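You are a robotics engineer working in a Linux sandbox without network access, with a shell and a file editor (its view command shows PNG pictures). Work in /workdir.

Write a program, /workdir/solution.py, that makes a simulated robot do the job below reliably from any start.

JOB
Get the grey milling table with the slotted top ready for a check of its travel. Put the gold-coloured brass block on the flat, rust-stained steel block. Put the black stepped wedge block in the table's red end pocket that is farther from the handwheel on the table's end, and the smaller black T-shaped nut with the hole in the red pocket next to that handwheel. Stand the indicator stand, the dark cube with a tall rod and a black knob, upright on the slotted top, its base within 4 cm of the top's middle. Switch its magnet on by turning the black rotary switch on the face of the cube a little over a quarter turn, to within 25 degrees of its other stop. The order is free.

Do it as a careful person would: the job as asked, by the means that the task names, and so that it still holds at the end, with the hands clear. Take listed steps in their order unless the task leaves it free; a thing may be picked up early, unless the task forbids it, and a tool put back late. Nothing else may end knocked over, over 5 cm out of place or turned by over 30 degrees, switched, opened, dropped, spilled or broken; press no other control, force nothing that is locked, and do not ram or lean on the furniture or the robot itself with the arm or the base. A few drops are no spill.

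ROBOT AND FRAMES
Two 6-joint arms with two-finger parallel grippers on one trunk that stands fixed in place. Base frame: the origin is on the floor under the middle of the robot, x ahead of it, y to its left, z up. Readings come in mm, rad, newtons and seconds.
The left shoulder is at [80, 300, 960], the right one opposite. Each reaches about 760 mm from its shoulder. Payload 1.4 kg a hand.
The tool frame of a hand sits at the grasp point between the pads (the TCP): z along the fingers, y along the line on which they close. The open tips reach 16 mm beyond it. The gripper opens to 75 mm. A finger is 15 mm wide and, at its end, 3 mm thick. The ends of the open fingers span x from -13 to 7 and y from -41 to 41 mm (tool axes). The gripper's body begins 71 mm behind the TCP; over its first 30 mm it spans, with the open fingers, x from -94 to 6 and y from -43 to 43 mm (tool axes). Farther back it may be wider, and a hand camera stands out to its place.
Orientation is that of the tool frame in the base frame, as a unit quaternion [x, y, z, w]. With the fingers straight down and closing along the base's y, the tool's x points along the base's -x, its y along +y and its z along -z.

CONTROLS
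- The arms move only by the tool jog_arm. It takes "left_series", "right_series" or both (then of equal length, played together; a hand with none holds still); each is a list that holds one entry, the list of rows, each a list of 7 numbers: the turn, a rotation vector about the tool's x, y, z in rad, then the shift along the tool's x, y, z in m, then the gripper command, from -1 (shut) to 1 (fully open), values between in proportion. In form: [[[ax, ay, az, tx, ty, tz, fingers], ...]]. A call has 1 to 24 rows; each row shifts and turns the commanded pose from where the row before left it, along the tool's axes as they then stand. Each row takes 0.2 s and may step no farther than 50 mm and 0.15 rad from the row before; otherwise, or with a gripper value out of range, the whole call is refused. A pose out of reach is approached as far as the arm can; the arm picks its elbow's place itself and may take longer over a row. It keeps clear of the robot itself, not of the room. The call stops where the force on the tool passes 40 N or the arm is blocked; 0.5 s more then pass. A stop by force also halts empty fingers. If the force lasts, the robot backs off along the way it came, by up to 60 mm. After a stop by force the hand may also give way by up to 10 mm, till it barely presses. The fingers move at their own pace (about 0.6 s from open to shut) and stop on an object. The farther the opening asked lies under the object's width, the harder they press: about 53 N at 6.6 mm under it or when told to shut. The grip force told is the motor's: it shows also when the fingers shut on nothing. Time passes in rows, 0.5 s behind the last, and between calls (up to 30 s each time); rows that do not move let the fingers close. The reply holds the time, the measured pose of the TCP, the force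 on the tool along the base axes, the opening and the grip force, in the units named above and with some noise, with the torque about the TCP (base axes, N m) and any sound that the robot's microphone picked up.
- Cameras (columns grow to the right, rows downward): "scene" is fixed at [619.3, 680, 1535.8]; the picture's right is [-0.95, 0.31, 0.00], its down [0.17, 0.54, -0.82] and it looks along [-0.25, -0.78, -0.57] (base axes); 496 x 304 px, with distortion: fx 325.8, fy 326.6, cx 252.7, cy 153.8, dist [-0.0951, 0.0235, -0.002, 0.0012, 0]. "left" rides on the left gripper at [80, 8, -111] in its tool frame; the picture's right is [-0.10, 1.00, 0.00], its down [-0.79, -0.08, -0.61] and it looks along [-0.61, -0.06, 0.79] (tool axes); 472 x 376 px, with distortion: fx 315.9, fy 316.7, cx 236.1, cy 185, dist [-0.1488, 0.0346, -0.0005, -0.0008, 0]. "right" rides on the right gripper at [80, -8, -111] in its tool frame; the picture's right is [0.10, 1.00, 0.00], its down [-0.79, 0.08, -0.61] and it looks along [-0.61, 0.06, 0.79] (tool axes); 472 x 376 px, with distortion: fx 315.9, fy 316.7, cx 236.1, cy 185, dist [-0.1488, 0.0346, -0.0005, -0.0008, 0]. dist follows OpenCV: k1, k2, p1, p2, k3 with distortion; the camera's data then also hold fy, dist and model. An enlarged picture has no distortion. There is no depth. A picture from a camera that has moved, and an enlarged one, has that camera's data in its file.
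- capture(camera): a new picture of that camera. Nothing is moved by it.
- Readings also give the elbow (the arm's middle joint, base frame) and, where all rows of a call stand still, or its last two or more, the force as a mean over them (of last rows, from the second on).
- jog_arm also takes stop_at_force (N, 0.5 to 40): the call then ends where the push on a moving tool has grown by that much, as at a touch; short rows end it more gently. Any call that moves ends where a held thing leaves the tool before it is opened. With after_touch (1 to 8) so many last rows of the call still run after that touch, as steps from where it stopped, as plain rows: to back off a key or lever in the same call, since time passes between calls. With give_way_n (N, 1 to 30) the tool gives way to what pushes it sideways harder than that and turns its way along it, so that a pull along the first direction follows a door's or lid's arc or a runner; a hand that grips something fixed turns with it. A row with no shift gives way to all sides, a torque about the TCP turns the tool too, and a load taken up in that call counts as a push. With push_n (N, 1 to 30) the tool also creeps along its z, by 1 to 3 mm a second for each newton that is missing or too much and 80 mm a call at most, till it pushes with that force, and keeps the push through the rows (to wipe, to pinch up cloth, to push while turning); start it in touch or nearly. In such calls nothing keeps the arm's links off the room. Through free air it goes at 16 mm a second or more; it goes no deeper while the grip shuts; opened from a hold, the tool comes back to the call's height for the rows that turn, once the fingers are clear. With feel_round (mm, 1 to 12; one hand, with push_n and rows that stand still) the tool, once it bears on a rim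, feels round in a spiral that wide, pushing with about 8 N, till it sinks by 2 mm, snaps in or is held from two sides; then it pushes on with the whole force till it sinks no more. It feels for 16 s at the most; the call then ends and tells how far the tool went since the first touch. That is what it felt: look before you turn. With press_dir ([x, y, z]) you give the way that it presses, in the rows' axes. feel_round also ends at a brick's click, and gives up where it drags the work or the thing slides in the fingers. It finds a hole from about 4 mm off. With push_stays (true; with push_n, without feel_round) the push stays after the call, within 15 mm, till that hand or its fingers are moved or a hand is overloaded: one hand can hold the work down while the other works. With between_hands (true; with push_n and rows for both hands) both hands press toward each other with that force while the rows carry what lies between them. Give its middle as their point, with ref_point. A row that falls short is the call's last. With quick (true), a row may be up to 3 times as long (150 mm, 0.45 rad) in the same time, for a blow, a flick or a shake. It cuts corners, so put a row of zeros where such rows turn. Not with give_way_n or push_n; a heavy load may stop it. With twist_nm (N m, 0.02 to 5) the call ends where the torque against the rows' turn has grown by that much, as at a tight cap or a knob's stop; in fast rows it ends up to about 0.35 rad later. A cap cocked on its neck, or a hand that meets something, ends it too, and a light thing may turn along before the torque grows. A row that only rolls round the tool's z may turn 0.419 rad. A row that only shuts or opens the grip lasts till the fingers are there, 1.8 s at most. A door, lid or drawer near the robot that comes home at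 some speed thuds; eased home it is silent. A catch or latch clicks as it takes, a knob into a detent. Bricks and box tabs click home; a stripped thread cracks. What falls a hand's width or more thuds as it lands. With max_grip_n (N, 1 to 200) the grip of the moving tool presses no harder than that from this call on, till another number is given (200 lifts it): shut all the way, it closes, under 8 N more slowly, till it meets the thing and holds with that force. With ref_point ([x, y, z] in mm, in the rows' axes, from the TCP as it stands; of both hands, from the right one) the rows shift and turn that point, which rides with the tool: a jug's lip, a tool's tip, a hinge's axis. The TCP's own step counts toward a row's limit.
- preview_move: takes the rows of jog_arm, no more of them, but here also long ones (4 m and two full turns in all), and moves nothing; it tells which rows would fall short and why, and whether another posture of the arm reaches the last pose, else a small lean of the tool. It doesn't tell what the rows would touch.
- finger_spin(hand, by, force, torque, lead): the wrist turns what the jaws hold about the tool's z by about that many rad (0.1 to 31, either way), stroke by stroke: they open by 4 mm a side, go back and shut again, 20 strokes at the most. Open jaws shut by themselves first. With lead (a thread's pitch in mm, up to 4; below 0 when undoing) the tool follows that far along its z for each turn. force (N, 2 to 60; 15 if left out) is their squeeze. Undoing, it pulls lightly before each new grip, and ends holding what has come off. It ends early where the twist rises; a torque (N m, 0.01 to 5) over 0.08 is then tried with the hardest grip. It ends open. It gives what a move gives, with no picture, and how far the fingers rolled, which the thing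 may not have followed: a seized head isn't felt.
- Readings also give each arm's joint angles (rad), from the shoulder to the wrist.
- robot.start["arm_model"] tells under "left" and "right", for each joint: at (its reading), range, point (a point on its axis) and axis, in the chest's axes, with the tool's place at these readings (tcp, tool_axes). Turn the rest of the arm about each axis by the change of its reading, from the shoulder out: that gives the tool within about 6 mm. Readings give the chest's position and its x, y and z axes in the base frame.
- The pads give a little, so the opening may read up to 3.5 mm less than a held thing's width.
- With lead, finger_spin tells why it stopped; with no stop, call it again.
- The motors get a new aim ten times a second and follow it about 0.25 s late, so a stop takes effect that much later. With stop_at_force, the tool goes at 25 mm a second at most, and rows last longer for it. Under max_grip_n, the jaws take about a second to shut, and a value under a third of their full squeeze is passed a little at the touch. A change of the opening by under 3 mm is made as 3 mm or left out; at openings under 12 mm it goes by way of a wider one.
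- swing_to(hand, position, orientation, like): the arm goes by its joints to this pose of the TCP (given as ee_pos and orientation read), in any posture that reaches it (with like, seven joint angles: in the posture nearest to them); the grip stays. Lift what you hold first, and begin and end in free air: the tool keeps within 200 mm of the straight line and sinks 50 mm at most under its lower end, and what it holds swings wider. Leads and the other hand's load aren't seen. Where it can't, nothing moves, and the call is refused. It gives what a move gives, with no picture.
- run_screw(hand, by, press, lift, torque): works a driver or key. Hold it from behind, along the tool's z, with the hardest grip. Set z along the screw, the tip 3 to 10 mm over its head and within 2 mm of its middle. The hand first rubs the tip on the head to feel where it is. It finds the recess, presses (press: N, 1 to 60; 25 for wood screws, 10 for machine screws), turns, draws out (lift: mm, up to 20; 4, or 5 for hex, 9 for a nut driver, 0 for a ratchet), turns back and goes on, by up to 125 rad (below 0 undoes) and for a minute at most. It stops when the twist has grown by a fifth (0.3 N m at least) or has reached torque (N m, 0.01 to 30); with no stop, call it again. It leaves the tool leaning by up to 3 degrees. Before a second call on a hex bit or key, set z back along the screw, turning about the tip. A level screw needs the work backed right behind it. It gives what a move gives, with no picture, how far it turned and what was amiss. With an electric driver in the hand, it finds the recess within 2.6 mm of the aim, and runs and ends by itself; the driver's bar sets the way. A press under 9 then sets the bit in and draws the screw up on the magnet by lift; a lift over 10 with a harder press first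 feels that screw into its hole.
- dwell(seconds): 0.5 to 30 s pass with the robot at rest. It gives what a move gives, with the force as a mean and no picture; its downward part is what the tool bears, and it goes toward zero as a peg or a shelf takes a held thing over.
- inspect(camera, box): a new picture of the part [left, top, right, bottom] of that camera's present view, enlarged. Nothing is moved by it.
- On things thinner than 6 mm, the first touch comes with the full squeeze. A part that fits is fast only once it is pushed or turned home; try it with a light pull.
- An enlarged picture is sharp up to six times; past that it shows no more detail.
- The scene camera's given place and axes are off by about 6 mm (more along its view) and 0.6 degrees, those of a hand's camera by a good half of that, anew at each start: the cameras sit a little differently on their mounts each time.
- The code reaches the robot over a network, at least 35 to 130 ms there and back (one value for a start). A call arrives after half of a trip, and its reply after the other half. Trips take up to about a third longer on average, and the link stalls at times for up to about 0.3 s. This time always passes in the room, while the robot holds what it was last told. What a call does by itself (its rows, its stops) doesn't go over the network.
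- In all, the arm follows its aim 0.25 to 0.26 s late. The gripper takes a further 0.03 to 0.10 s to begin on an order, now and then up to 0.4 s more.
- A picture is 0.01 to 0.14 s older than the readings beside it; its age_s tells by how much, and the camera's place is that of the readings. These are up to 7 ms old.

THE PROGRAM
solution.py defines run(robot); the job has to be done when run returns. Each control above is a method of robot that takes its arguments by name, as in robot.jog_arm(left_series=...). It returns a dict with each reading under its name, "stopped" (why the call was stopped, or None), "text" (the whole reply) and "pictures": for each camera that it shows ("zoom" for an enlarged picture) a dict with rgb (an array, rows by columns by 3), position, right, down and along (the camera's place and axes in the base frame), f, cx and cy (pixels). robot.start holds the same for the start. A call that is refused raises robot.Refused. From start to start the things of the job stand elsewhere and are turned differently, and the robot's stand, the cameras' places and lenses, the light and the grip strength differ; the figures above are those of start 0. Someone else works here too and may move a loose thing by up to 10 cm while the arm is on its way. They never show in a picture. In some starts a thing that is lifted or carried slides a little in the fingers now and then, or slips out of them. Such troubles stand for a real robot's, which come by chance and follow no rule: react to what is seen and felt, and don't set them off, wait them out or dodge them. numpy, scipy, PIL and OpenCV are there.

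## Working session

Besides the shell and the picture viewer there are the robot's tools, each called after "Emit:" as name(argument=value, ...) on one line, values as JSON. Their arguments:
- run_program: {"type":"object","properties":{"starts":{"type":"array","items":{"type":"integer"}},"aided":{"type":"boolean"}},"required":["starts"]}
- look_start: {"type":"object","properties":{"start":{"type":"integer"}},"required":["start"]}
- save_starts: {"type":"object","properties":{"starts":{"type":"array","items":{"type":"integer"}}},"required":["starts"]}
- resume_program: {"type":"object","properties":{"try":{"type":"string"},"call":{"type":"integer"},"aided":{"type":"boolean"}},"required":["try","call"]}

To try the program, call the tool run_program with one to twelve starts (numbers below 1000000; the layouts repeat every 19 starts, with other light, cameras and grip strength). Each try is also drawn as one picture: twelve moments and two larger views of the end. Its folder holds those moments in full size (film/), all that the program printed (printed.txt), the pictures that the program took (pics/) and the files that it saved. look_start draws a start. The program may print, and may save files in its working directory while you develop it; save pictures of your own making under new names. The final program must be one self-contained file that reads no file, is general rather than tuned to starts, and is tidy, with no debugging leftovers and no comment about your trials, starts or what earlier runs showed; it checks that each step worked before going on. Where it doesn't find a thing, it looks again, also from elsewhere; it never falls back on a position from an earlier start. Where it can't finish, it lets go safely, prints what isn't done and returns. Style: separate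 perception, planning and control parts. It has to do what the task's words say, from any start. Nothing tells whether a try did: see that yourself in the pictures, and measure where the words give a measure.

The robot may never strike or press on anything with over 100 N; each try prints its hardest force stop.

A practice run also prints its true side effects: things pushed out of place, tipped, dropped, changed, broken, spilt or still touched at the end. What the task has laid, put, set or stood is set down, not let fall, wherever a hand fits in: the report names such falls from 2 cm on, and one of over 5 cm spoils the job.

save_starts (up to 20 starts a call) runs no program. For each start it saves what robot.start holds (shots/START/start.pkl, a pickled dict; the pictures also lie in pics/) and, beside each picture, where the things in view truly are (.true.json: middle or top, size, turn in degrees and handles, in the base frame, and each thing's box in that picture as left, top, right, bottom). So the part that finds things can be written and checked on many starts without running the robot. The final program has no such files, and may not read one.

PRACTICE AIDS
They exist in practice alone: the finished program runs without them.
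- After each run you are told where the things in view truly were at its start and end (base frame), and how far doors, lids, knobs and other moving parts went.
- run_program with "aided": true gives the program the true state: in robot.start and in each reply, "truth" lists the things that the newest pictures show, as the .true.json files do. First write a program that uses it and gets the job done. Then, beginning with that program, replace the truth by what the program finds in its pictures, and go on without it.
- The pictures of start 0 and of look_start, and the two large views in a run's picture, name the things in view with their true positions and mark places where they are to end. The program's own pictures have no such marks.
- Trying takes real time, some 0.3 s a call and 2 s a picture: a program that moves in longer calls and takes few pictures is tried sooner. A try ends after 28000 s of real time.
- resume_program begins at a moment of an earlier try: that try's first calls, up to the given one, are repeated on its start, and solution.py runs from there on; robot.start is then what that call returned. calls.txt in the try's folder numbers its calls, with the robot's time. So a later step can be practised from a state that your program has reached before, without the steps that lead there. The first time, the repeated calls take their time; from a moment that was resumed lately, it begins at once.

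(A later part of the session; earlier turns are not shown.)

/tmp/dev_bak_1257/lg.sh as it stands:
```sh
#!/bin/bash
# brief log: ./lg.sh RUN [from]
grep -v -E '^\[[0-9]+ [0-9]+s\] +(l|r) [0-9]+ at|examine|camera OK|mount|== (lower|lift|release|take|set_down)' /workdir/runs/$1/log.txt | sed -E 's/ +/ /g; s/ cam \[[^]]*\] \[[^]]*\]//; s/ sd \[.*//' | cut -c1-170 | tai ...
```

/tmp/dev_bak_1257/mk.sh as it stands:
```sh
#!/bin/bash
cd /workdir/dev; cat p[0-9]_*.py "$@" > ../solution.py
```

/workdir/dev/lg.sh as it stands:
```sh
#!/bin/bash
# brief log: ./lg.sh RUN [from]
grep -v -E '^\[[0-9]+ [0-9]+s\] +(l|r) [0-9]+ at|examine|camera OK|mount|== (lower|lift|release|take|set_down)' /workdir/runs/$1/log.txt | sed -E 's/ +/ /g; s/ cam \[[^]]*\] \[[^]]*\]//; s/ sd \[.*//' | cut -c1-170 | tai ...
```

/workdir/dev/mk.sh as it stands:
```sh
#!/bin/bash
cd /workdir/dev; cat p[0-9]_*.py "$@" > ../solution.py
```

```bash
cd /workdir/dev; for r in 030_start208 030_start218; do ./lg.sh $r | grep -v -E 'load |camera NO' | cut -c1-200 | tail -32; done
```

```text
[94 353s] plan T-nut right cost 4.5 width 22 low 3.5 skew 0 tilt 39 head -6 to [-55.5 -70. 0. ] 90 goal
[96 363s] thing T-nut 0.86 (0.86) 59 moved [-0.4 0.8 -0.3] [ 0. 0. -0.1] err [-0.1 1.2 -0.3] 0 tilt 0
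[98 369s] thing T-nut 0.92 (0.92) 71 moved [ 0.3 -0.7 0.2] [0. 0. 0.] err [ 0.2 0.5 -0. ] 0 tilt 0
[110 404s] thing T-nut 0.86 (0.86) 59 moved [0.2 0.7 0. ] [ 0. 0. -0.] err [-0.8 0.7 0. ] -0 tilt 0
[110 404s] plan T-nut right cost 4.1 width 22 low 3.5 skew 0 tilt 27 head -7 to [-55.5 -70. 0. ] 90 goal
[112 410s] thing T-nut 0.86 (0.86) 59 moved [ 0.3 -0.2 0. ] [0. 0. 0.] err [-0.6 0.5 0. ] -0 tilt 0
[114 416s] thing T-nut 0.91 (0.91) 71 moved [ 0.3 0.2 -0.1] [0. 0. 0.1] err [-0.3 0.7 -0.1] 0 tilt 0
[128 453s] thing T-nut 0.76 (0.76) 59 moved [-1.4 0.4 -0.5] [ 0. 0. -0.] err [-4.4 0.4 1.5] -0 tilt 29
[141 487s] survey [('indic', (21, 354, -97, -90)), ('steel', (-99, 294, -97, 90)), ('brass', (-29, 94, 0, 90)), ('wedge', (-28, -6, 0, -88)), ('T-nut', (-57, -70, -1, 90)
[141 487s] PLACED {'name': 'T-slot nut', 'centre': [526.0, -244.0, 982.0], 'size': [22.0, 18.0, 14.0], 'yaw': -90.0, 'tilt': 29, 'foot_top_z': [972.0, 993.0]} [3]
[141 487s] plan T-nut right cost 4.4 width 22 low 3.5 skew 0 tilt 50 head -7 to [ 5.5 -110. 0. ] 90 goal
[143 497s] thing T-nut 0.74 (0.74) 44 moved [4.1 0.4 0.5] [ 0. -0. 0.4] err [3.7 0.3 0.4] 1 tilt 29
[146 506s] thing T-nut 0.88 (0.88) 56 moved [-4.1 -0.4 -1. ] [-0. 0. 0.3] err [-0.4 -0.1 -0.6] 1 tilt 29
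[159 538s] thing T-nut 0.88 (0.88) 60 moved [-4.9 -1. -0.2] [ 0. 0. -0.7] err [ 0.1 1. -0.2] 0 tilt 0
[159 539s] plan T-nut right cost 4.4 width 22 low 3.5 skew 0 tilt 35 head -2 to [ 5.5 -110. 0. ] 90 goal
[161 544s] thing T-nut 0.88 (0.88) 59 moved [-0.1 0. -0.1] [ 0. 0. -0.] err [-0. 1. -0.3] 0 tilt 0
[164 551s] thing T-nut 0.94 (0.94) 71 moved [-0. -0.2 -0.1] [ 0. 0. -0.1] err [-0.1 0.9 -0.4] 0 tilt 0
[178 580s] thing T-nut 0.89 (0.89) 61 moved [ 0. 0.4 -0.1] [0. 0. 0.1] err [-1. 0.4 -0.1] -1 tilt 0
[190 610s] survey [('indic', (21, 354, -97, -90)), ('steel', (-99, 294, -97, 90)), ('brass', (-29, 94, 0, 90)), ('wedge', (-28, -6, 0, -89)), ('T-nut', (6, -110, 0, 90))]
[190 610s] PLACED {'name': 'T-slot nut', 'centre': [585.0, -284.0, 984.0], 'size': [22.0, 18.0, 14.0], 'yaw': -89.0, 'tilt': 0, 'foot_top_z': [977.0, 991.0]} [0]
[195 621s] survey [('indic', (21, 354, -97, -90)), ('steel', (-99, 294, -97, 90)), ('brass', (-29, 94, 0, 90)), ('wedge', (-28, -6, 0, -88)), ('T-nut', (6, -110, 0, 90))]
[195 624s] plan T-nut right cost 10.9 width 22 low 3.5 skew 0 tilt 42 head -1 to [ -25.5 -130. 0. ] 40 stop
[197 637s] thing T-nut 0.82 (0.82) 59 moved [-0.1 0.5 -0.1] [ 0. 0. -0.1] err [-0.3 0.3 -0. ] -1 tilt 0
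[199 642s] thing T-nut 0.89 (0.89) 71 moved [-0.2 0.1 -0.3] [ 0. 0. -0.] err [-0.5 0.4 -0.4] -1 tilt 0
[212 685s] thing T-nut 0.80 (0.80) 61 moved [ 0.7 1. -0.2] [0. 0. 0.] err [-0.3 1. -0.2] -1 tilt 0
[212 686s] plan T-nut right cost 5.2 width 11.6 low 8 skew 0 tilt 39 head 41 to [ 0. -196. -16.] -0 goal
[214 698s] thing T-nut 0.87 (0.87) 72 moved [-0. -0.2 0. ] [0. 0. 0.4] err [-0.3 0.9 -0.2] -1 tilt 0
[216 704s] thing T-nut 0.89 (0.89) 87 moved [-0.2 -0.2 -0.1] [0. 0. 0.6] err [-0.6 0.7 -0.3] 0 tilt 0
[233 747s] thing T-nut 0.87 (0.87) 69 moved [ 0.4 -0.9 0.2] [ 0. 0. -0.1] err [-1.1 0.1 0.2] 1 tilt 0
[239 764s] survey [('indic', (21, 354, -97, -90)), ('steel', (-99, 294, -97, 90)), ('brass', (-29, 94, 0, 90)), ('wedge', (-28, -6, 0, -88)), ('T-nut', (1, -197, -16, 179
[239 764s] OPEN []
[239 764s] end
[74 335s] plan T-nut right cost 10.8 width 22 low 3.5 skew 24 tilt 39 head -2 to [-55.5 -70. 0. ] 90 goal
[76 350s] thing T-nut 0.77 (0.77) 66 moved [-0.7 -0.1 -0.4] [0. 0. 0.1] err [ 0.1 -0.1 -0.4] -0 tilt 0
[78 360s] thing T-nut 0.79 (0.79) 84 moved [ 0.2 -0.1 0.2] [ 0. 0. -0.] err [ 0.3 -0.2 -0.3] -0 tilt 0
[93 403s] thing T-nut 0.82 (0.82) 60 moved [0.7 1. 0.3] [ 0. 0. -0.] err [-2.8 -1. 0.3] -2 tilt 0
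[93 403s] plan T-nut right cost 4.1 width 22 low 3.5 skew 0 tilt 27 head -7 to [ -55.5 -110. 0. ] 90 goal
[95 411s] thing T-nut 0.82 (0.82) 61 moved [0.5 0.1 0.1] [0. 0. 0.3] err [-2.3 -0.9 0.4] -2 tilt 0
[97 417s] thing T-nut 0.87 (0.87) 72 moved [ 0.3 0.1 -0. ] [0. 0. 0.2] err [-1.9 -0.9 0.4] -2 tilt 0
[110 452s] thing T-nut 0.79 (0.79) 60 moved [-1.6 -0.6 -0.6] [0. 0. 0.1] err [-5.1 -0.6 1.4] 0 tilt 31
[122 483s] survey [('indic', (36, 338, -97, 39)), ('steel', (-124, 282, -97, 98)), ('brass', (24, 135, 0, 66)), ('wedge', (24, -67, 0, -108)), ('T-nut', (-53, -110, 1, 91
[122 483s] PLACED {'name': 'T-slot nut', 'centre': [526.0, -285.0, 982.0], 'size': [22.0, 18.0, 14.0], 'yaw': -90.0, 'tilt': 31, 'foot_top_z': [972.0, 993.0]} [0]
[122 484s] plan T-nut right cost 5.5 width 22 low 3.5 skew 0 tilt 27 head -1 to [ 5.5 -110. 0. ] 90 goal
[124 494s] thing T-nut 0.64 (0.64) 61 moved [-3.6 -0.9 -0.1] [ 0. 0. -1.4] err [-1.8 -0.8 2.3] -0 tilt 31
[126 503s] thing T-nut 0.70 (0.70) 72 moved [-0.3 -0. -0.2] [ 0. -0. -0.2] err [-2.1 -0.9 2.1] -0 tilt 31
[140 534s] thing T-nut 0.81 (0.81) 48 moved [ 0.1 -0.7 -0.3] [0. 0. 0.2] err [-1.4 0.3 -0.3] -1 tilt 0
[140 534s] plan T-nut right cost 6.6 width 22 low 3.5 skew 0 tilt 57 head -1 to [ 5.5 -110. 0. ] 90 goal
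[142 541s] thing T-nut 0.77 (0.77) 48 moved [ 0.1 -0.5 -0.1] [0. 0. 0.1] err [-1.3 -0.3 -0.4] -1 tilt 0
[145 549s] thing T-nut 0.85 (0.85) 47 moved [ 0.3 -0.4 -0.2] [0. 0. 0.] err [-1. -0.7 -0.5] -1 tilt 0
[159 581s] thing T-nut 0.76 (0.76) 48 moved [ 0.1 0.5 -0.1] [ 0. 0. -0.2] err [-3.4 -0.5 -0.1] -0 tilt 0
[171 612s] survey [('indic', (36, 338, -97, 39)), ('steel', (-124, 282, -97, 98)), ('brass', (24, 135, 0, 66)), ('wedge', (24, -67, 0, -108)), ('T-nut', (9, -109, 0, 90))
[171 612s] PLACED {'name': 'T-slot nut', 'centre': [587.0, -284.0, 984.0], 'size': [22.0, 18.0, 14.0], 'yaw': -90.0, 'tilt': 0, 'foot_top_z': [977.0, 991.0]} [0]
[176 623s] survey [('indic', (36, 338, -97, 39)), ('steel', (-124, 282, -97, 98)), ('brass', (24, 135, 0, 66)), ('wedge', (24, -67, 0, -108)), ('T-nut', (9, -109, 0, 90))
[176 626s] plan T-nut right cost 17.3 width 22 low 3.5 skew 24 tilt 42 head -2 to [ -25.5 -130. 0. ] 40 stop
[178 640s] thing T-nut 0.65 (0.65) 66 moved [0.2 0.1 0.2] [0. 0. 0.] err [0.7 0. 0.1] -0 tilt 0
[180 647s] thing T-nut 0.80 (0.80) 84 moved [-0.5 -0.2 -0.6] [ 0. 0. -0.1] err [ 0.1 -0.2 -0.5] -0 tilt 0
[192 690s] thing T-nut 0.80 (0.80) 62 moved [ 0.6 1.5 -0.4] [ 0. 0. -0.4] err [-0.9 -0.5 -0.4] 1 tilt 0
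[192 691s] plan T-nut right cost 5.2 width 11.6 low 8 skew 0 tilt 39 head 41 to [ 0. -196. -16.] -0 goal
[194 701s] thing T-nut 0.90 (0.90) 72 moved [-0.3 0.3 0.1] [ 0. 0. -0.1] err [-1.2 -0.3 -0.4] 0 tilt 0
[196 708s] thing T-nut 0.88 (0.88) 87 moved [-0.3 -0.1 -0. ] [0. 0. 0.3] err [-1.4 -0.4 -0.4] 1 tilt 0
[211 747s] thing T-nut 0.89 (0.89) 71 moved [ 0.7 -1.2 0.3] [ 0. 0. -0.1] err [-1.3 -0.2 0.3] 1 tilt 0
[217 764s] survey [('indic', (36, 338, -97, 39)), ('steel', (-124, 282, -97, 98)), ('brass', (24, 135, 0, 66)), ('wedge', (24, -67, 0, -108)), ('T-nut', (2, -197, -16, 17
[217 764s] OPEN []
[217 764s] end
```

```bash
cd /workdir/dev; ./mk.sh x_debug.py
```

```text
(no output)
```

Emit:
run_program(starts=[301,302,305,306,307,308,310,313,314,315])

```text
start 301: the program ran to its end; ended at 471 s after 209 calls; force stops 0; side effects: none; picture: runs/031_start301/film.png
truly, at the start (base frame, mm): brass block middle [607.0, 33.0, 990.0], turned 103.0 degrees; steel block middle [490.0, 334.0, 890.0], turned 134.0 degrees; step block middle [550.0, -82.0, 992.0], turned -91.0 degrees; left red pocket top [578.0, 120.0, 961.0], turned -90.0 degrees; T-slot nut middle [510.0, -175.0, 984.0], turned 97.0 degrees; right red pocket top [578.0, -268.0, 961.0], turned -90.0 degrees; magnetic indicator stand middle [669.0, 314.0, 992.0], turned -44.0 degrees; slotted table top top [578.0, -78.0, 977.0], turned -90.0 degrees; magnet switch middle [644.0, 288.0, 906.0], turned to 0.0 degrees (shut 0.0, open 100.0); right wing screw middle [477.0, -116.0, 946.0], turned to 0.0 degrees (shut 0.0, open 180.0); front handwheel middle [411.0, -64.0, 911.0], turned to -1.4 degrees (shut 0.0, open 360.0); front handwheel grip middle [368.0, -34.0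, 898.0], turned to -0.3 degrees (shut 0.0, open 360.0); end handwheel middle [578.0, -353.0, 954.0], turned to 0.5 degrees (shut 0.0, open 360.0); stand arm middle [675.0, 326.0, 985.0], turned to -0.0 degrees (shut 0.0, open 360.0); stand clamp middle [669.0, 314.0, 1012.0], slid to -0.0 (shut -10.0, open 75.0); clamp knob middle [691.0, 295.0, 1012.0], turned to 180.0 degrees (shut 0.0, open 180.0)
truly, at the end (base frame, mm): brass block middle [490.0, 335.0, 912.0], turned 30.0 degrees; steel block middle [490.0, 334.0, 890.0], turned 134.0 degrees; step block middle [533.0, 119.0, 976.0], turned -169.0 degrees; left red pocket top [578.0, 120.0, 961.0], turned -90.0 degrees; T-slot nut middle [579.0, -268.0, 968.0], turned 0.0 degrees; right red pocket top [578.0, -268.0, 961.0], turned -90.0 degrees; magnetic indicator stand middle [581.0, -85.0, 1090.0], turned -50.0 degrees; slotted table top top [578.0, -78.0, 977.0], turned -90.0 degrees; magnet switch middle [553.0, -108.0, 1003.0], turned to 100.0 degrees (shut 0.0, open 100.0); end handwheel middle [578.0, -353.0, 954.0], turned to 0.5 degrees (shut 0.0, open 360.0)
truly, parts that move: magnet switch turns from 0 (shut) to 100 (open) degrees: 0 at the start, 0 to 100 on the way, 100 at the end; right wing screw turns from 0 (shut) to 180 (open) degrees: 0 at the start, 0 to 0 on the way, 0 at the end; front handwheel turns from 0 (shut) to 360 (open) degrees: -1.4 at the start, -1.4 to -1.4 on the way, -1.4 at the end; front handwheel grip turns from 0 (shut) to 360 (open) degrees: -0.3 at the start, -0.3 to -0.3 on the way, -0.3 at the end; end handwheel turns from 0 (shut) to 360 (open) degrees: 0.5 at the start, 0.5 to 0.5 on the way, 0.5 at the end; stand arm turns from 0 (shut) to 360 (open)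 degrees: -0 at the start, -0 to -0 on the way, 0 at the end; stand clamp slides from -10 (shut) to 75 (open) mm: -0 at the start, -0.3 to -0 on the way, -0.3 at the end; clamp knob turns from 0 (shut) to 180 (open) degrees: 180 at the start, 180 to 180 on the way, 180 at the end
Looking anew: a move of the left hand failed (stopped in row 10 (left hand): the held thing left the tool; the commanded pose is now the measured one).
Looking anew: a move of the left hand failed (stopped in row 5 (left hand): the held thing left the tool; the commanded pose is now the measured one).

start 302: the program did not end by itself; ended at 63 s after 21 calls; force stops 0; side effects: none; picture: runs/031_start302/film.png
truly, at the start (base frame, mm): brass block middle [550.0, -30.0, 990.0], turned -90.0 degrees; steel block middle [480.0, 170.0, 890.0], turned -90.0 degrees; step block middle [550.0, -130.0, 992.0], turned -88.0 degrees; left red pocket top [579.0, 70.0, 961.0], turned -90.0 degrees; T-slot nut middle [550.0, -220.0, 984.0], turned -90.0 degrees; right red pocket top [578.0, -318.0, 961.0], turned -90.0 degrees; magnetic indicator stand middle [600.0, 230.0, 992.0], turned -90.0 degrees; slotted table top top [579.0, -128.0, 977.0], turned -90.0 degrees; magnet switch middle [564.0, 229.0, 906.0], turned to 0.0 degrees (shut 0.0, open 100.0); front handwheel middle [411.0, -114.0, 911.0], turned to -1.4 degrees (shut 0.0, open 360.0); front handwheel grip middle [368.0, -84.0, 898.0], turned to -0.3 degrees (shut 0.0, open 360.0); right wing screw middle [477.0, -166.0, 946.0], turned to 0.0 degrees (shut 0.0, open 180.0); stand arm middle [613.0, 234.0, 985.0], turned to -0.0 degrees (shut 0.0, open 360.0); stand clamp middle [600.0, 230.0, 1012.0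], slid to -0.0 (shut -10.0, open 75.0); clamp knob middle [602.0, 201.0, 1012.0], turned to 180.0 degrees (shut 0.0, open 180.0); left wing screw middle [477.0, -75.0, 946.0], turned to 0.0 degrees (shut 0.0, open 180.0)
truly, at the end (base frame, mm): brass block middle [550.0, -30.0, 990.0], turned -90.0 degrees; steel block middle [480.0, 170.0, 890.0], turned -90.0 degrees; step block middle [550.0, -130.0, 992.0], turned -88.0 degrees; left red pocket top [579.0, 70.0, 961.0], turned -90.0 degrees; T-slot nut middle [550.0, -220.0, 984.0], turned -90.0 degrees; right red pocket top [578.0, -318.0, 961.0], turned -90.0 degrees; magnetic indicator stand middle [600.0, 230.0, 992.0], turned -90.0 degrees; slotted table top top [579.0, -128.0, 977.0], turned -90.0 degrees; magnet switch middle [564.0, 229.0, 906.0], turned to 0.0 degrees (shut 0.0, open 100.0); end handwheel middle [578.0, -403.0, 954.0], turned to 0.4 degrees (shut 0.0, open 360.0); end handwheel grip middle [596.0, -447.0, 927.0], turned to -0.0 degrees (shut 0.0, open 360.0)
truly, parts that move: magnet switch turns from 0 (shut) to 100 (open) degrees: 0 at the start, 0 to 0 on the way, 0 at the end; front handwheel turns from 0 (shut) to 360 (open) degrees: -1.4 at the start, -1.4 to -1.4 on the way, -1.4 at the end; front handwheel grip turns from 0 (shut) to 360 (open) degrees: -0.3 at the start, -0.3 to -0.3 on the way, -0.3 at the end; right wing screw turns from 0 (shut) to 180 (open) degrees: 0 at the start, 0 to 0 on the way, 0 at the end; stand arm turns from 0 (shut) to 360 (open) degrees: -0 at the start, -0 to -0 on the way, -0 at the end; stand clamp slides from -10 (shut) to 75 (open) mm: -0 at the start, -0 to -0 on the way, -0 at the end; clamp knob turns from 0 (shut) to 180 (open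) degrees: 180 at the start, 180 to 180 on the way, 180 at the end; left wing screw turns from 0 (shut) to 180 (open) degrees: 0 at the start, 0 to 0 on the way, 0 at the end

start 305: the program ran to its end; ended at 366 s after 145 calls; force stops 0; side effects: none; picture: runs/031_start305/film.png
truly, at the start (base frame, mm): brass block middle [550.0, 20.0, 990.0], turned -90.0 degrees; steel block middle [480.0, 220.0, 890.0], turned -90.0 degrees; step block middle [550.0, -80.0, 992.0], turned -88.0 degrees; left red pocket top [579.0, 120.0, 961.0], turned -90.0 degrees; T-slot nut middle [550.0, -170.0, 984.0], turned -90.0 degrees; right red pocket top [578.0, -268.0, 961.0], turned -90.0 degrees; magnetic indicator stand middle [600.0, 280.0, 992.0], turned -90.0 degrees; slotted table top top [579.0, -78.0, 977.0], turned -90.0 degrees; magnet switch middle [564.0, 279.0, 906.0], turned to 0.0 degrees (shut 0.0, open 100.0); stand arm middle [613.0, 284.0, 985.0], turned to -0.0 degrees (shut 0.0, open 360.0); stand clamp middle [600.0, 280.0, 1012.0], slid to -0.0 (shut -10.0, open 75.0); clamp knob middle [602.0, 251.0, 1012.0], turned to 180.0 degrees (shut 0.0, open 180.0); right wing screw middle [477.0, -116.0, 946.0], turned to 0.0 degrees (shut 0.0, open 180.0); front handwheel middle [411.0, -64.0, 911.0], turned to -1.4 degrees (shut 0.0, open 360.0); front handwheel grip middle [368.0, -34.0, 898.0], turned to -0.3 degrees (shut 0.0, open 360.0); end handwheel middle [578.0, -353.0, 954.0], turned to 0.4 degrees (shut 0.0, open 360.0)
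truly, at the end (base frame, mm): brass block middle [481.0, 220.0, 912.0], turned -165.0 degrees; steel block middle [480.0, 220.0, 890.0], turned -90.0 degrees; step block middle [579.0, 120.0, 976.0], turned -159.0 degrees; left red pocket top [579.0, 120.0, 961.0], turned -90.0 degrees; T-slot nut middle [581.0, -269.0, 968.0], turned -180.0 degrees; right red pocket top [578.0, -268.0, 961.0], turned -90.0 degrees; magnetic indicator stand middle [567.0, -72.0, 1090.0], turned -131.0 degrees; slotted table top top [579.0, -78.0, 977.0], turned -90.0 degrees; magnet switch middle [540.0, -48.0, 1003.0], turned to 99.4 degrees (shut 0.0, open 100.0); end handwheel middle [578.0, -353.0, 954.0], turned to 0.5 degrees (shut 0.0, open 360.0); end handwheel grip middle [596.0, -397.0, 927.0], turned to -0.0 degrees (shut 0.0, open 360.0)
truly, parts that move: magnet switch turns from 0 (shut) to 100 (open) degrees: 0 at the start, 0 to 99.4 on the way, 99.4 at the end; stand arm turns from 0 (shut) to 360 (open) degrees: -0 at the start, -0 to 0.1 on the way, 0.1 at the end; stand clamp slides from -10 (shut) to 75 (open) mm: -0 at the start, -0.3 to -0 on the way, -0.3 at the end; clamp knob turns from 0 (shut) to 180 (open) degrees: 180 at the start, 180 to 180 on the way, 180 at the end; right wing screw turns from 0 (shut) to 180 (open) degrees: 0 at the start, 0 to 0 on the way, 0 at the end; front handwheel turns from 0 (shut) to 360 (open) degrees: -1.4 at the start, -1.5 to -1.4 on the way, -1.5 at the end; front handwheel grip turns from 0 (shut) to 360 (open) degrees: -0.3 at the start, -0.3 to -0.3 on the way, -0.3 at the end; end handwheel turns from 0 (shut) to 360 (open) degrees: 0.4 at the start, 0.4 to 0.5 on the way, 0.5 at the end

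start 306: the program ran to its end; ended at 325 s after 132 calls; force stops 0; side effects: none; picture: runs/031_start306/film.png
truly, at the start (base frame, mm): brass block middle [637.0, -167.0, 990.0], turned -28.0 degrees; steel block middle [453.0, 83.0, 890.0], turned 162.0 degrees; step block middle [551.0, -260.0, 992.0], turned -128.0 degrees; left red pocket top [578.0, -81.0, 961.0], turned -90.0 degrees; T-slot nut middle [549.0, -412.0, 984.0], turned 37.0 degrees; right red pocket top [578.0, -469.0, 961.0], turned -90.0 degrees; magnetic indicator stand middle [582.0, 148.0, 992.0], turned -31.0 degrees; slotted table top top [578.0, -278.0, 977.0], turned -90.0 degrees; magnet switch middle [564.0, 117.0, 906.0], turned to 0.0 degrees (shut 0.0, open 100.0); front handwheel grip middle [367.0, -234.0, 898.0], turned to -0.4 degrees (shut 0.0, open 360.0); front handwheel middle [411.0, -264.0, 911.0], turned to -1.6 degrees (shut 0.0, open 360.0); right wing screw middle [477.0, -316.0, 946.0], turned to 0.0 degrees (shut 0.0, open 180.0); stand arm middle [586.0, 161.0, 985.0], turned to -0.0 degrees (shut 0.0, open 360.0); cross slide table middle [556.0, -270.0, 905.0], turned -90.0 degrees; stand clamp middle [582.0, 148.0, 1012.0], slid to -0.0 (shut -10.0, open 75.0); saddle middle [578.0, -270.0, 931.0], slid to -0.0 (shut -25.0, open 75.0)
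truly, at the end (base frame, mm): brass block middle [449.0, 81.0, 912.0], turned 56.0 degrees; steel block middle [453.0, 83.0, 890.0], turned 162.0 degrees; step block middle [577.0, -81.0, 976.0], turned -180.0 degrees; left red pocket top [578.0, -81.0, 961.0], turned -90.0 degrees; T-slot nut middle [582.0, -470.0, 968.0], turned 0.0 degrees; right red pocket top [578.0, -469.0, 961.0], turned -90.0 degrees; magnetic indicator stand middle [580.0, -279.0, 1090.0], turned -111.0 degrees; magnet switch middle [547.0, -265.0, 1003.0], turned to 99.3 degrees (shut 0.0, open 100.0); front handwheel middle [411.0, -264.0, 911.0], turned to -1.7 degrees (shut 0.0, open 360.0); front handwheel grip middle [367.0, -234.0, 898.0], turned to -0.4 degrees (shut 0.0, open 360.0); right wing screw middle [477.0, -316.0, 946.0], turned to 0.0 degrees (shut 0.0, open 180.0); left wing screw middle [477.0, -226.0, 946.0], turned to 0.0 degrees (shut 0.0, open 180.0); end handwheel middle [578.0, -553.0, 954.0], turned to 0.7 degrees (shut 0.0, open 360.0); clamp knob middle [572.0, -307.0, 1109.0], turned to 180.0 degrees (shut 0.0, open 180.0); end handwheel grip middle [596.0, -597.0, 927.0], turned to 0.1 degrees (shut 0.0, open 360.0); slotted table middle [578.0, -287.0, 960.0], slid to -0.0 (shut -95.0, open 115.0)
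truly, parts that move: magnet switch turns from 0 (shut) to 100 (open) degrees: 0 at the start, 0 to 99.3 on the way, 99.3 at the end; front handwheel grip turns from 0 (shut) to 360 (open) degrees: -0.4 at the start, -0.4 to -0.4 on the way, -0.4 at the end; front handwheel turns from 0 (shut) to 360 (open) degrees: -1.6 at the start, -1.7 to -1.6 on the way, -1.7 at the end; right wing screw turns from 0 (shut) to 180 (open) degrees: 0 at the start, 0 to 0 on the way, 0 at the end; stand arm turns from 0 (shut) to 360 (open) degrees: -0 at the start, -0 to 0.1 on the way, 0.1 at the end; stand clamp slides from -10 (shut) to 75 (open) mm: -0 at the start, -0.3 to -0 on the way, -0.3 at the end; saddle slides from -25 (shut) to 75 (open) mm: -0 at the start, -0 to -0 on the way, -0 at the end; slotted table slides from -95 (shut) to 115 (open) mm: -0 at the start, -0 to -0 on the way, -0 at the end
Looking anew: the wedge block is not where it was.

start 307: the program ran to its end; ended at 353 s after 136 calls; force stops 0; side effects: none; picture: runs/031_start307/film.png
truly, at the start (base frame, mm): brass block middle [498.0, 21.0, 990.0], turned 12.0 degrees; steel block middle [429.0, 276.0, 890.0], turned -94.0 degrees; step block middle [504.0, -98.0, 992.0], turned -84.0 degrees; left red pocket top [529.0, 70.0, 961.0], turned -90.0 degrees; T-slot nut middle [456.0, -206.0, 984.0], turned -23.0 degrees; right red pocket top [528.0, -318.0, 961.0], turned -90.0 degrees; magnetic indicator stand middle [563.0, 152.0, 992.0], turned -146.0 degrees; slotted table top top [528.0, -128.0, 977.0], turned -90.0 degrees; magnet switch middle [543.0, 182.0, 906.0], turned to 0.0 degrees (shut 0.0, open 100.0); right wing screw middle [427.0, -166.0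, 946.0], turned to 0.0 degrees (shut 0.0, open 180.0); front handwheel middle [361.0, -114.0, 911.0], turned to -2.2 degrees (shut 0.0, open 360.0); front handwheel grip middle [318.0, -84.0, 898.0], turned to -0.3 degrees (shut 0.0, open 360.0); end handwheel middle [528.0, -403.0, 954.0], turned to 0.4 degrees (shut 0.0, open 360.0); left wing screw middle [427.0, -75.0, 946.0], turned to 0.0 degrees (shut 0.0, open 180.0); cross slide table middle [507.0, -120.0, 905.0], turned -90.0 degrees; slotted table middle [528.0, -137.0, 960.0], slid to -0.0 (shut -95.0, open 115.0)
truly, at the end (base frame, mm): brass block middle [429.0, 277.0, 912.0], turned 161.0 degrees; steel block middle [429.0, 276.0, 890.0], turned -94.0 degrees; step block middle [528.0, 69.0, 976.0], turned -89.0 degrees; left red pocket top [529.0, 70.0, 961.0], turned -90.0 degrees; T-slot nut middle [530.0, -322.0, 968.0], turned 0.0 degrees; right red pocket top [528.0, -318.0, 961.0], turned -90.0 degrees; magnetic indicator stand middle [524.0, -134.0, 1090.0], turned -129.0 degrees; slotted table top top [528.0, -128.0, 977.0], turned -90.0 degrees; magnet switch middle [497.0, -111.0, 1003.0], turned to 100.0 degrees (shut 0.0, open 100.0); end handwheel middle [528.0, -403.0, 954.0], turned to 0.5 degrees (shut 0.0, open 360.0); end handwheel grip middle [546.0, -447.0, 927.0], turned to -0.0 degrees (shut 0.0, open 360.0); right wing screw middle [427.0, -166.0, 946.0], turned to 0.0 degrees (shut 0.0, open 180.0); front handwheel middle [361.0, -114.0, 911.0], turned to -2.3 degrees (shut 0.0, open 360.0); front handwheel grip middle [318.0, -84.0, 898.0], turned to -0.3 degrees (shut 0.0, open 360.0)
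truly, parts that move: magnet switch turns from 0 (shut) to 100 (open) degrees: 0 at the start, 0 to 100 on the way, 100 at the end; right wing screw turns from 0 (shut) to 180 (open) degrees: 0 at the start, 0 to 0 on the way, 0 at the end; front handwheel turns from 0 (shut) to 360 (open) degrees: -2.2 at the start, -2.3 to -2.2 on the way, -2.3 at the end; front handwheel grip turns from 0 (shut) to 360 (open) degrees: -0.3 at the start, -0.3 to -0.3 on the way, -0.3 at the end; end handwheel turns from 0 (shut) to 360 (open) degrees: 0.4 at the start, 0.4 to 0.5 on the way, 0.5 at the end; left wing screw turns from 0 (shut) to 180 (open) degrees: 0 at the start, 0 to 0 on the way, 0 at the end; slotted table slides from -95 (shut) to 115 (open) mm: -0 at the start, -0 to -0 on the way, -0 at the end; saddle slides from -25 (shut) to 75 (open) mm: -0 at the start, -0 to -0 on the way, -0 at the end

start 308: the program did not end by itself; ended at 57 s after 20 calls; force stops 0; side effects: none; picture: runs/031_start308/film.png
truly, at the start (base frame, mm): brass block middle [430.0, -104.0, 990.0], turned 86.0 degrees; steel block middle [351.0, 53.0, 890.0], turned -6.0 degrees; step block middle [506.0, -203.0, 992.0], turned 120.0 degrees; left red pocket top [479.0, -31.0, 961.0], turned -90.0 degrees; T-slot nut middle [546.0, -299.0, 984.0], turned 143.0 degrees; right red pocket top [478.0, -419.0, 961.0], turned -90.0 degrees; magnetic indicator stand middle [453.0, 121.0, 992.0], turned -102.0 degrees; slotted table top top [478.0, -228.0, 977.0], turned -90.0 degrees; magnet switch middle [418.0, 128.0, 906.0], turned to 0.0 degrees (shut 0.0, open 100.0); stand clamp middle [453.0, 121.0, 1012.0], slid to -0.0 (shut -10.0, open 75.0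); right wing screw middle [377.0, -266.0, 946.0], turned to -0.0 degrees (shut 0.0, open 180.0); stand arm middle [467.0, 122.0, 985.0], turned to -0.0 degrees (shut 0.0, open 360.0); end handwheel middle [478.0, -503.0, 954.0], turned to 0.6 degrees (shut 0.0, open 360.0); clamp knob middle [449.0, 92.0, 1012.0], turned to 180.0 degrees (shut 0.0, open 180.0); front handwheel middle [311.0, -214.0, 911.0], turned to -2.1 degrees (shut 0.0, open 360.0); end handwheel grip middle [496.0, -547.0, 927.0], turned to 0.1 degrees (shut 0.0, open 360.0)
truly, at the end (base frame, mm): brass block middle [430.0, -104.0, 990.0], turned 86.0 degrees; steel block middle [351.0, 53.0, 890.0], turned -6.0 degrees; step block middle [506.0, -203.0, 992.0], turned 120.0 degrees; left red pocket top [479.0, -31.0, 961.0], turned -90.0 degrees; T-slot nut middle [546.0, -299.0, 984.0], turned 143.0 degrees; right red pocket top [478.0, -419.0, 961.0], turned -90.0 degrees; magnetic indicator stand middle [453.0, 121.0, 992.0], turned -102.0 degrees; slotted table top top [478.0, -228.0, 977.0], turned -90.0 degrees; magnet switch middle [418.0, 128.0, 906.0], turned to 0.0 degrees (shut 0.0, open 100.0); right wing screw middle [377.0, -266.0, 946.0], turned to -0.0 degrees (shut 0.0, open 180.0); end handwheel middle [478.0, -503.0, 954.0], turned to 0.6 degrees (shut 0.0, open 360.0); front handwheel middle [311.0, -214.0, 911.0], turned to -2.1 degrees (shut 0.0, open 360.0); end handwheel grip middle [496.0, -547.0, 927.0], turned to 0.1 degrees (shut 0.0, open 360.0); front handwheel grip middle [268.0, -184.0, 898.0], turned to -0.1 degrees (shut 0.0, open 360.0); left wing screw middle [377.0, -176.0, 946.0], turned to -0.0 degrees (shut 0.0, open 180.0); slotted table middle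 [478.0, -237.0, 960.0], slid to -0.0 (shut -95.0, open 115.0)
truly, parts that move: magnet switch turns from 0 (shut) to 100 (open) degrees: 0 at the start, 0 to 0 on the way, 0 at the end; stand clamp slides from -10 (shut) to 75 (open) mm: -0 at the start, -0 to -0 on the way, -0 at the end; right wing screw turns from 0 (shut) to 180 (open) degrees: -0 at the start, -0 to -0 on the way, -0 at the end; stand arm turns from 0 (shut) to 360 (open) degrees: -0 at the start, -0 to -0 on the way, -0 at the end; end handwheel turns from 0 (shut) to 360 (open) degrees: 0.6 at the start, 0.6 to 0.6 on the way, 0.6 at the end; clamp knob turns from 0 (shut) to 180 (open) degrees: 180 at the start, 180 to 180 on the way, 180 at the end; front handwheel turns from 0 (shut) to 360 (open) degrees: -2.1 at the start, -2.1 to -2.1 on the way, -2.1 at the end; end handwheel grip turns from 0 (shut) to 360 (open) degrees: 0.1 at the start, 0.1 to 0.1 on the way, 0.1 at the end

start 310: the program ran to its end; ended at 340 s after 146 calls; force stops 0; side effects: none; picture: runs/031_start310/film.png
truly, at the start (base frame, mm): brass block middle [470.0, 15.0, 990.0], turned -75.0 degrees; steel block middle [452.0, 308.0, 890.0], turned 118.0 degrees; step block middle [504.0, -39.0, 992.0], turned -49.0 degrees; left red pocket top [529.0, 119.0, 961.0], turned -90.0 degrees; T-slot nut middle [563.0, -184.0, 984.0], turned -88.0 degrees; right red pocket top [529.0, -269.0, 961.0], turned -90.0 degrees; magnetic indicator stand middle [541.0, 196.0, 992.0], turned -61.0 degrees; slotted table top top [529.0, -78.0, 977.0], turned -90.0 degrees; end handwheel middle [528.0, -353.0, 954.0], turned to 0.5 degrees (shut 0.0, open 360.0); front handwheel middle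 [361.0, -64.0, 911.0], turned to -2.8 degrees (shut 0.0, open 360.0); end handwheel grip middle [546.0, -397.0, 927.0], turned to 0.3 degrees (shut 0.0, open 360.0); front handwheel grip middle [318.0, -34.0, 898.0], turned to -0.9 degrees (shut 0.0, open 360.0); stand arm middle [551.0, 206.0, 985.0], turned to -0.0 degrees (shut 0.0, open 360.0); stand clamp middle [541.0, 196.0, 1012.0], slid to -0.0 (shut -10.0, open 75.0); cross slide table middle [507.0, -70.0, 905.0], turned -90.0 degrees; clamp knob middle [557.0, 172.0, 1012.0], turned to 180.0 degrees (shut 0.0, open 180.0)
truly, at the end (base frame, mm): brass block middle [451.0, 308.0, 912.0], turned -136.0 degrees; steel block middle [452.0, 308.0, 890.0], turned 118.0 degrees; step block middle [531.0, 119.0, 976.0], turned 1.0 degrees; left red pocket top [529.0, 119.0, 961.0], turned -90.0 degrees; T-slot nut middle [530.0, -270.0, 968.0], turned 180.0 degrees; right red pocket top [529.0, -269.0, 961.0], turned -90.0 degrees; magnetic indicator stand middle [530.0, -80.0, 1090.0], turned -111.0 degrees; slotted table top top [529.0, -78.0, 977.0], turned -90.0 degrees; magnet switch middle [497.0, -66.0, 1003.0], turned to 99.5 degrees (shut 0.0, open 100.0); end handwheel middle [528.0, -353.0, 954.0], turned to 0.6 degrees (shut 0.0, open 360.0); end handwheel grip middle [546.0, -397.0, 927.0], turned to 0.3 degrees (shut 0.0, open 360.0)
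truly, parts that move: end handwheel turns from 0 (shut) to 360 (open) degrees: 0.5 at the start, 0.5 to 0.6 on the way, 0.6 at the end; front handwheel turns from 0 (shut) to 360 (open) degrees: -2.8 at the start, -2.9 to -2.8 on the way, -2.9 at the end; end handwheel grip turns from 0 (shut) to 360 (open) degrees: 0.3 at the start, 0.3 to 0.3 on the way, 0.3 at the end; front handwheel grip turns from 0 (shut) to 360 (open) degrees: -0.9 at the start, -0.9 to -0.9 on the way, -0.9 at the end; stand arm turns from 0 (shut) to 360 (open) degrees: -0 at the start, -0 to -0 on the way, -0 at the end; stand clamp slides from -10 (shut) to 75 (open) mm: -0 at the start, -0.3 to -0 on the way, -0.3 at the end; clamp knob turns from 0 (shut) to 180 (open) degrees: 180 at the start, 180 to 180 on the way, 180 at the end; slotted table slides from -95 (shut) to 115 (open) mm: -0 at the start, -0 to -0 on the way, -0 at the end

start 313: the program ran to its end; ended at 420 s after 186 calls; force stops 0; side effects: none; picture: runs/031_start313/film.png
truly, at the start (base frame, mm): brass block middle [602.0, -39.0, 990.0], turned 65.0 degrees; steel block middle [454.0, 108.0, 890.0], turned -83.0 degrees; step block middle [603.0, -241.0, 992.0], turned -108.0 degrees; left red pocket top [578.0, 19.0, 961.0], turned -90.0 degrees; T-slot nut middle [600.0, -318.0, 984.0], turned 17.0 degrees; right red pocket top [578.0, -369.0, 961.0], turned -90.0 degrees; magnetic indicator stand middle [614.0, 164.0, 992.0], turned 39.0 degrees; slotted table top top [578.0, -178.0, 977.0], turned -90.0 degrees; magnet switch middle [637.0, 136.0, 906.0], turned to 0.0 degrees (shut 0.0, open 100.0); front handwheel middle [411.0, -164.0, 911.0], turned to -1.6 degrees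 (shut 0.0, open 360.0); front handwheel grip middle [367.0, -134.0, 898.0], turned to -0.4 degrees (shut 0.0, open 360.0); stand arm middle [603.0, 172.0, 985.0], turned to -0.0 degrees (shut 0.0, open 360.0); stand clamp middle [614.0, 164.0, 1012.0], slid to -0.0 (shut -10.0, open 75.0); cross slide table middle [556.0, -170.0, 905.0], turned -90.0 degrees; clamp knob middle [635.0, 184.0, 1012.0], turned to 180.0 degrees (shut 0.0, open 180.0); slotted table middle [578.0, -187.0, 960.0], slid to -0.0 (shut -95.0, open 115.0)
truly, at the end (base frame, mm): brass block middle [454.0, 109.0, 912.0], turned 8.0 degrees; steel block middle [454.0, 108.0, 890.0], turned -83.0 degrees; step block middle [553.0, 17.0, 976.0], turned -90.0 degrees; left red pocket top [578.0, 19.0, 961.0], turned -90.0 degrees; T-slot nut middle [580.0, -372.0, 968.0], turned -1.0 degrees; right red pocket top [578.0, -369.0, 961.0], turned -90.0 degrees; magnetic indicator stand middle [576.0, -178.0, 1090.0], turned -69.0 degrees; slotted table top top [578.0, -178.0, 977.0], turned -90.0 degrees; magnet switch middle [542.0, -190.0, 1003.0], turned to 99.6 degrees (shut 0.0, open 100.0); end handwheel middle [578.0, -453.0, 954.0], turned to 0.7 degrees (shut 0.0, open 360.0); front handwheel middle [411.0, -164.0, 911.0], turned to -1.8 degrees (shut 0.0, open 360.0); front handwheel grip middle [367.0, -134.0, 898.0], turned to -0.4 degrees (shut 0.0, open 360.0); end handwheel grip middle [596.0, -497.0, 927.0], turned to 0.1 degrees (shut 0.0, open 360.0)
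truly, parts that move: magnet switch turns from 0 (shut) to 100 (open) degrees: 0 at the start, 0 to 99.6 on the way, 99.6 at the end; front handwheel turns from 0 (shut) to 360 (open) degrees: -1.6 at the start, -1.8 to -1.6 on the way, -1.8 at the end; front handwheel grip turns from 0 (shut) to 360 (open) degrees: -0.4 at the start, -0.4 to -0.4 on the way, -0.4 at the end; stand arm turns from 0 (shut) to 360 (open) degrees: -0 at the start, -0.1 to -0 on the way, -0.1 at the end; stand clamp slides from -10 (shut) to 75 (open) mm: -0 at the start, -0.3 to -0 on the way, -0.3 at the end; clamp knob turns from 0 (shut) to 180 (open) degrees: 180 at the start, 180 to 180 on the way, 180 at the end; slotted table slides from -95 (shut) to 115 (open) mm: -0 at the start, -0 to -0 on the way, -0 at the end; saddle slides from -25 (shut) to 75 (open) mm: -0 at the start, -0 to -0 on the way, -0 at the end
Looking anew: the wedge block is not where it was.

start 314: the program ran to its end; ended at 412 s after 162 calls; force stops 0; side effects: none; picture: runs/031_start314/film.png
truly, at the start (base frame, mm): brass block middle [606.0, 83.0, 990.0], turned -104.0 degrees; steel block middle [461.0, 205.0, 890.0], turned -5.0 degrees; step block middle [602.0, -63.0, 992.0], turned -71.0 degrees; left red pocket top [579.0, 119.0, 961.0], turned -90.0 degrees; T-slot nut middle [603.0, -170.0, 984.0], turned -79.0 degrees; right red pocket top [579.0, -269.0, 961.0], turned -90.0 degrees; magnetic indicator stand middle [642.0, 342.0, 992.0], turned -105.0 degrees; slotted table top top [579.0, -78.0, 977.0], turned -90.0 degrees; magnet switch middle [607.0, 351.0, 906.0], turned to 0.0 degrees (shut 0.0, open 100.0); right wing screw middle [478.0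, -116.0, 946.0], turned to 0.0 degrees (shut 0.0, open 180.0); front handwheel middle [411.0, -64.0, 911.0], turned to -2.6 degrees (shut 0.0, open 360.0); clamp knob middle [636.0, 314.0, 1012.0], turned to 180.0 degrees (shut 0.0, open 180.0); front handwheel grip middle [368.0, -34.0, 898.0], turned to -1.0 degrees (shut 0.0, open 360.0); stand clamp middle [642.0, 342.0, 1012.0], slid to -0.0 (shut -10.0, open 75.0); stand arm middle [656.0, 342.0, 985.0], turned to -0.0 degrees (shut 0.0, open 360.0); end handwheel middle [579.0, -353.0, 954.0], turned to 0.4 degrees (shut 0.0, open 360.0)
truly, at the end (base frame, mm): brass block middle [460.0, 206.0, 912.0], turned -110.0 degrees; steel block middle [461.0, 205.0, 890.0], turned -5.0 degrees; step block middle [530.0, 118.0, 976.0], turned -80.0 degrees; left red pocket top [579.0, 119.0, 961.0], turned -90.0 degrees; T-slot nut middle [582.0, -269.0, 968.0], turned -179.0 degrees; right red pocket top [579.0, -269.0, 961.0], turned -90.0 degrees; magnetic indicator stand middle [580.0, -91.0, 1090.0], turned -134.0 degrees; slotted table top top [579.0, -78.0, 977.0], turned -90.0 degrees; magnet switch middle [554.0, -66.0, 1003.0], turned to 99.7 degrees (shut 0.0, open 100.0); end handwheel middle [579.0, -353.0, 954.0], turned to 0.5 degrees (shut 0.0, open 360.0); end handwheel grip middle [597.0, -397.0, 927.0], turned to 0.3 degrees (shut 0.0, open 360.0)
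truly, parts that move: magnet switch turns from 0 (shut) to 100 (open) degrees: 0 at the start, 0 to 99.7 on the way, 99.7 at the end; right wing screw turns from 0 (shut) to 180 (open) degrees: 0 at the start, 0 to 0 on the way, 0 at the end; front handwheel turns from 0 (shut) to 360 (open) degrees: -2.6 at the start, -2.7 to -2.6 on the way, -2.7 at the end; clamp knob turns from 0 (shut) to 180 (open) degrees: 180 at the start, 180 to 180 on the way, 180 at the end; front handwheel grip turns from 0 (shut) to 360 (open) degrees: -1 at the start, -1 to -1 on the way, -1 at the end; stand clamp slides from -10 (shut) to 75 (open) mm: -0 at the start, -0.2 to -0 on the way, -0.2 at the end; stand arm turns from 0 (shut) to 360 (open) degrees: -0 at the start, -0.1 to -0 on the way, -0.1 at the end; end handwheel turns from 0 (shut) to 360 (open) degrees: 0.4 at the start, 0.4 to 0.5 on the way, 0.5 at the end

start 315: the program ran to its end; ended at 366 s after 141 calls; force stops 0; side effects: none; picture: runs/031_start315/film.png
truly, at the start (base frame, mm): brass block middle [497.0, -172.0, 990.0], turned 24.0 degrees; steel block middle [430.0, 82.0, 890.0], turned 40.0 degrees; step block middle [550.0, -292.0, 992.0], turned 151.0 degrees; left red pocket top [529.0, -81.0, 961.0], turned -90.0 degrees; T-slot nut middle [463.0, -421.0, 984.0], turned 75.0 degrees; right red pocket top [528.0, -469.0, 961.0], turned -90.0 degrees; magnetic indicator stand middle [507.0, -36.0, 992.0], turned -72.0 degrees; slotted table top top [529.0, -278.0, 977.0], turned -90.0 degrees; front handwheel middle [361.0, -264.0, 911.0], turned to -1.6 degrees (shut 0.0, open 360.0); front handwheel grip middle [318.0, -234.0, 898.0], turned to -1.1 degrees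 (shut 0.0, open 360.0); left wing screw middle [428.0, -226.0, 946.0], turned to 0.0 degrees (shut 0.0, open 180.0); cross slide table middle [507.0, -270.0, 905.0], turned -90.0 degrees; saddle middle [528.0, -270.0, 931.0], slid to -0.0 (shut -25.0, open 75.0); slotted table middle [529.0, -287.0, 960.0], slid to -0.0 (shut -95.0, open 115.0); end handwheel middle [528.0, -554.0, 954.0], turned to 0.6 degrees (shut 0.0, open 360.0); stand arm middle [519.0, -28.0, 985.0], turned to 0.0 degrees (shut 0.0, open 360.0)
truly, at the end (base frame, mm): brass block middle [429.0, 85.0, 912.0], turned 40.0 degrees; steel block middle [430.0, 82.0, 890.0], turned 40.0 degrees; step block middle [486.0, -82.0, 976.0], turned 101.0 degrees; left red pocket top [529.0, -81.0, 961.0], turned -90.0 degrees; T-slot nut middle [482.0, -471.0, 968.0], turned 10.0 degrees; right red pocket top [528.0, -469.0, 961.0], turned -90.0 degrees; magnetic indicator stand middle [523.0, -276.0, 1090.0], turned -108.0 degrees; slotted table top top [529.0, -278.0, 977.0], turned -90.0 degrees; magnet switch middle [489.0, -264.0, 1003.0], turned to 99.4 degrees (shut 0.0, open 100.0); right wing screw middle [427.0, -316.0, 946.0], turned to 0.0 degrees (shut 0.0, open 180.0); front handwheel middle [361.0, -264.0, 911.0], turned to -1.7 degrees (shut 0.0, open 360.0); front handwheel grip middle [318.0, -234.0, 898.0], turned to -1.1 degrees (shut 0.0, open 360.0); end handwheel middle [528.0, -554.0, 954.0], turned to 0.7 degrees (shut 0.0, open 360.0); left wing screw middle [428.0, -226.0, 946.0], turned to 0.0 degrees (shut 0.0, open 180.0); clamp knob middle [516.0, -304.0, 1109.0], turned to 180.0 degrees (shut 0.0, open 180.0); end handwheel grip middle [546.0, -597.0, 927.0], turned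 to 0.2 degrees (shut 0.0, open 360.0)
truly, parts that move: front handwheel turns from 0 (shut) to 360 (open) degrees: -1.6 at the start, -1.7 to -1.6 on the way, -1.7 at the end; front handwheel grip turns from 0 (shut) to 360 (open) degrees: -1.1 at the start, -1.1 to -1.1 on the way, -1.1 at the end; left wing screw turns from 0 (shut) to 180 (open) degrees: 0 at the start, 0 to 0 on the way, 0 at the end; saddle slides from -25 (shut) to 75 (open) mm: -0 at the start, -0 to -0 on the way, -0 at the end; slotted table slides from -95 (shut) to 115 (open) mm: -0 at the start, -0 to -0 on the way, -0 at the end; end handwheel turns from 0 (shut) to 360 (open) degrees: 0.6 at the start, 0.6 to 0.7 on the way, 0.7 at the end; stand arm turns from 0 (shut) to 360 (open) degrees: 0 at the start, 0 to 0 on the way, 0 at the end; clamp knob turns from 0 (shut) to 180 (open) degrees: 180 at the start, 180 to 180 on the way, 180 at the end
Looking anew: a move of the right hand failed (stopped in row 7 (right hand): the held thing left the tool; the commanded pose is now the measured one).
```

```bash
cd /workdir/runs; for r in 031_start302 031_start308; do ls $r; cat $r/printed.txt | tail -5; tail -4 $r/log.txt | cut -c1-200; tail -3 $r/calls.txt; done; free -m; df -h /workdir /tmp | cat; dmesg 2>/dev/null | tail -5; cat /sys/fs/cgroup/memory.max /sys/fs/cgroup/memory.events /sys/fs/cgroup/memory.peak 2>/dev/null
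```

```text
calls.txt
data.pkl
film
film.png
log.txt
pics
printed.txt
solution.py
table.pkl
z005.pkl
z006.pkl
z007.pkl
z008.pkl
z009.pkl
z010.pkl
z011.pkl
z012.pkl
z013.pkl
z014.pkl
z015.pkl
z016.pkl
z017.pkl
z018.pkl
z019.pkl
z020.pkl
z021.pkl
[8 37s] table [ 577.1 -118.1  980.2] 0.1
[16 271s]   examine indicator stand 0.68 [ 21.1 354.8 -97.2] 
[17 291s]   examine steel block 0.85 [-98.5 293.9 -97.3] 
[21 309s]   examine brass block 0.86 [-28.6  95.1  -0.1] 
19 62.2 s inspect
20 62.8 s inspect
21 63.2 s inspect
calls.txt
data.pkl
film
film.png
log.txt
pics
printed.txt
solution.py
table.pkl
z004.pkl
z005.pkl
z006.pkl
z007.pkl
z008.pkl
z009.pkl
z010.pkl
z011.pkl
z012.pkl
z013.pkl
z014.pkl
z015.pkl
z016.pkl
z017.pkl
z018.pkl
z019.pkl
z020.pkl
[7 24s] table [ 477.3 -223.1  981.7] 0.0
[15 164s]   examine indicator stand 0.76 [-25.7 345.7 -97.3] 
[16 182s]   examine steel block 0.81 [-127.7  277.1  -97.2] 
[20 201s]   examine brass block 0.87 [-48.6 121.6  -0.1] 
18 56.0 s inspect
19 56.6 s inspect
20 57.1 s inspect
               total        used        free      shared  buff/cache   available
Mem:            3984         379        3045          13         793        3605
Swap:              0           0           0
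Filesystem      Size  Used Avail Use% Mounted on
/dev/vda        252G  6.5G   75G   8% /
/dev/vda        252G  6.5G   75G   8% /
```

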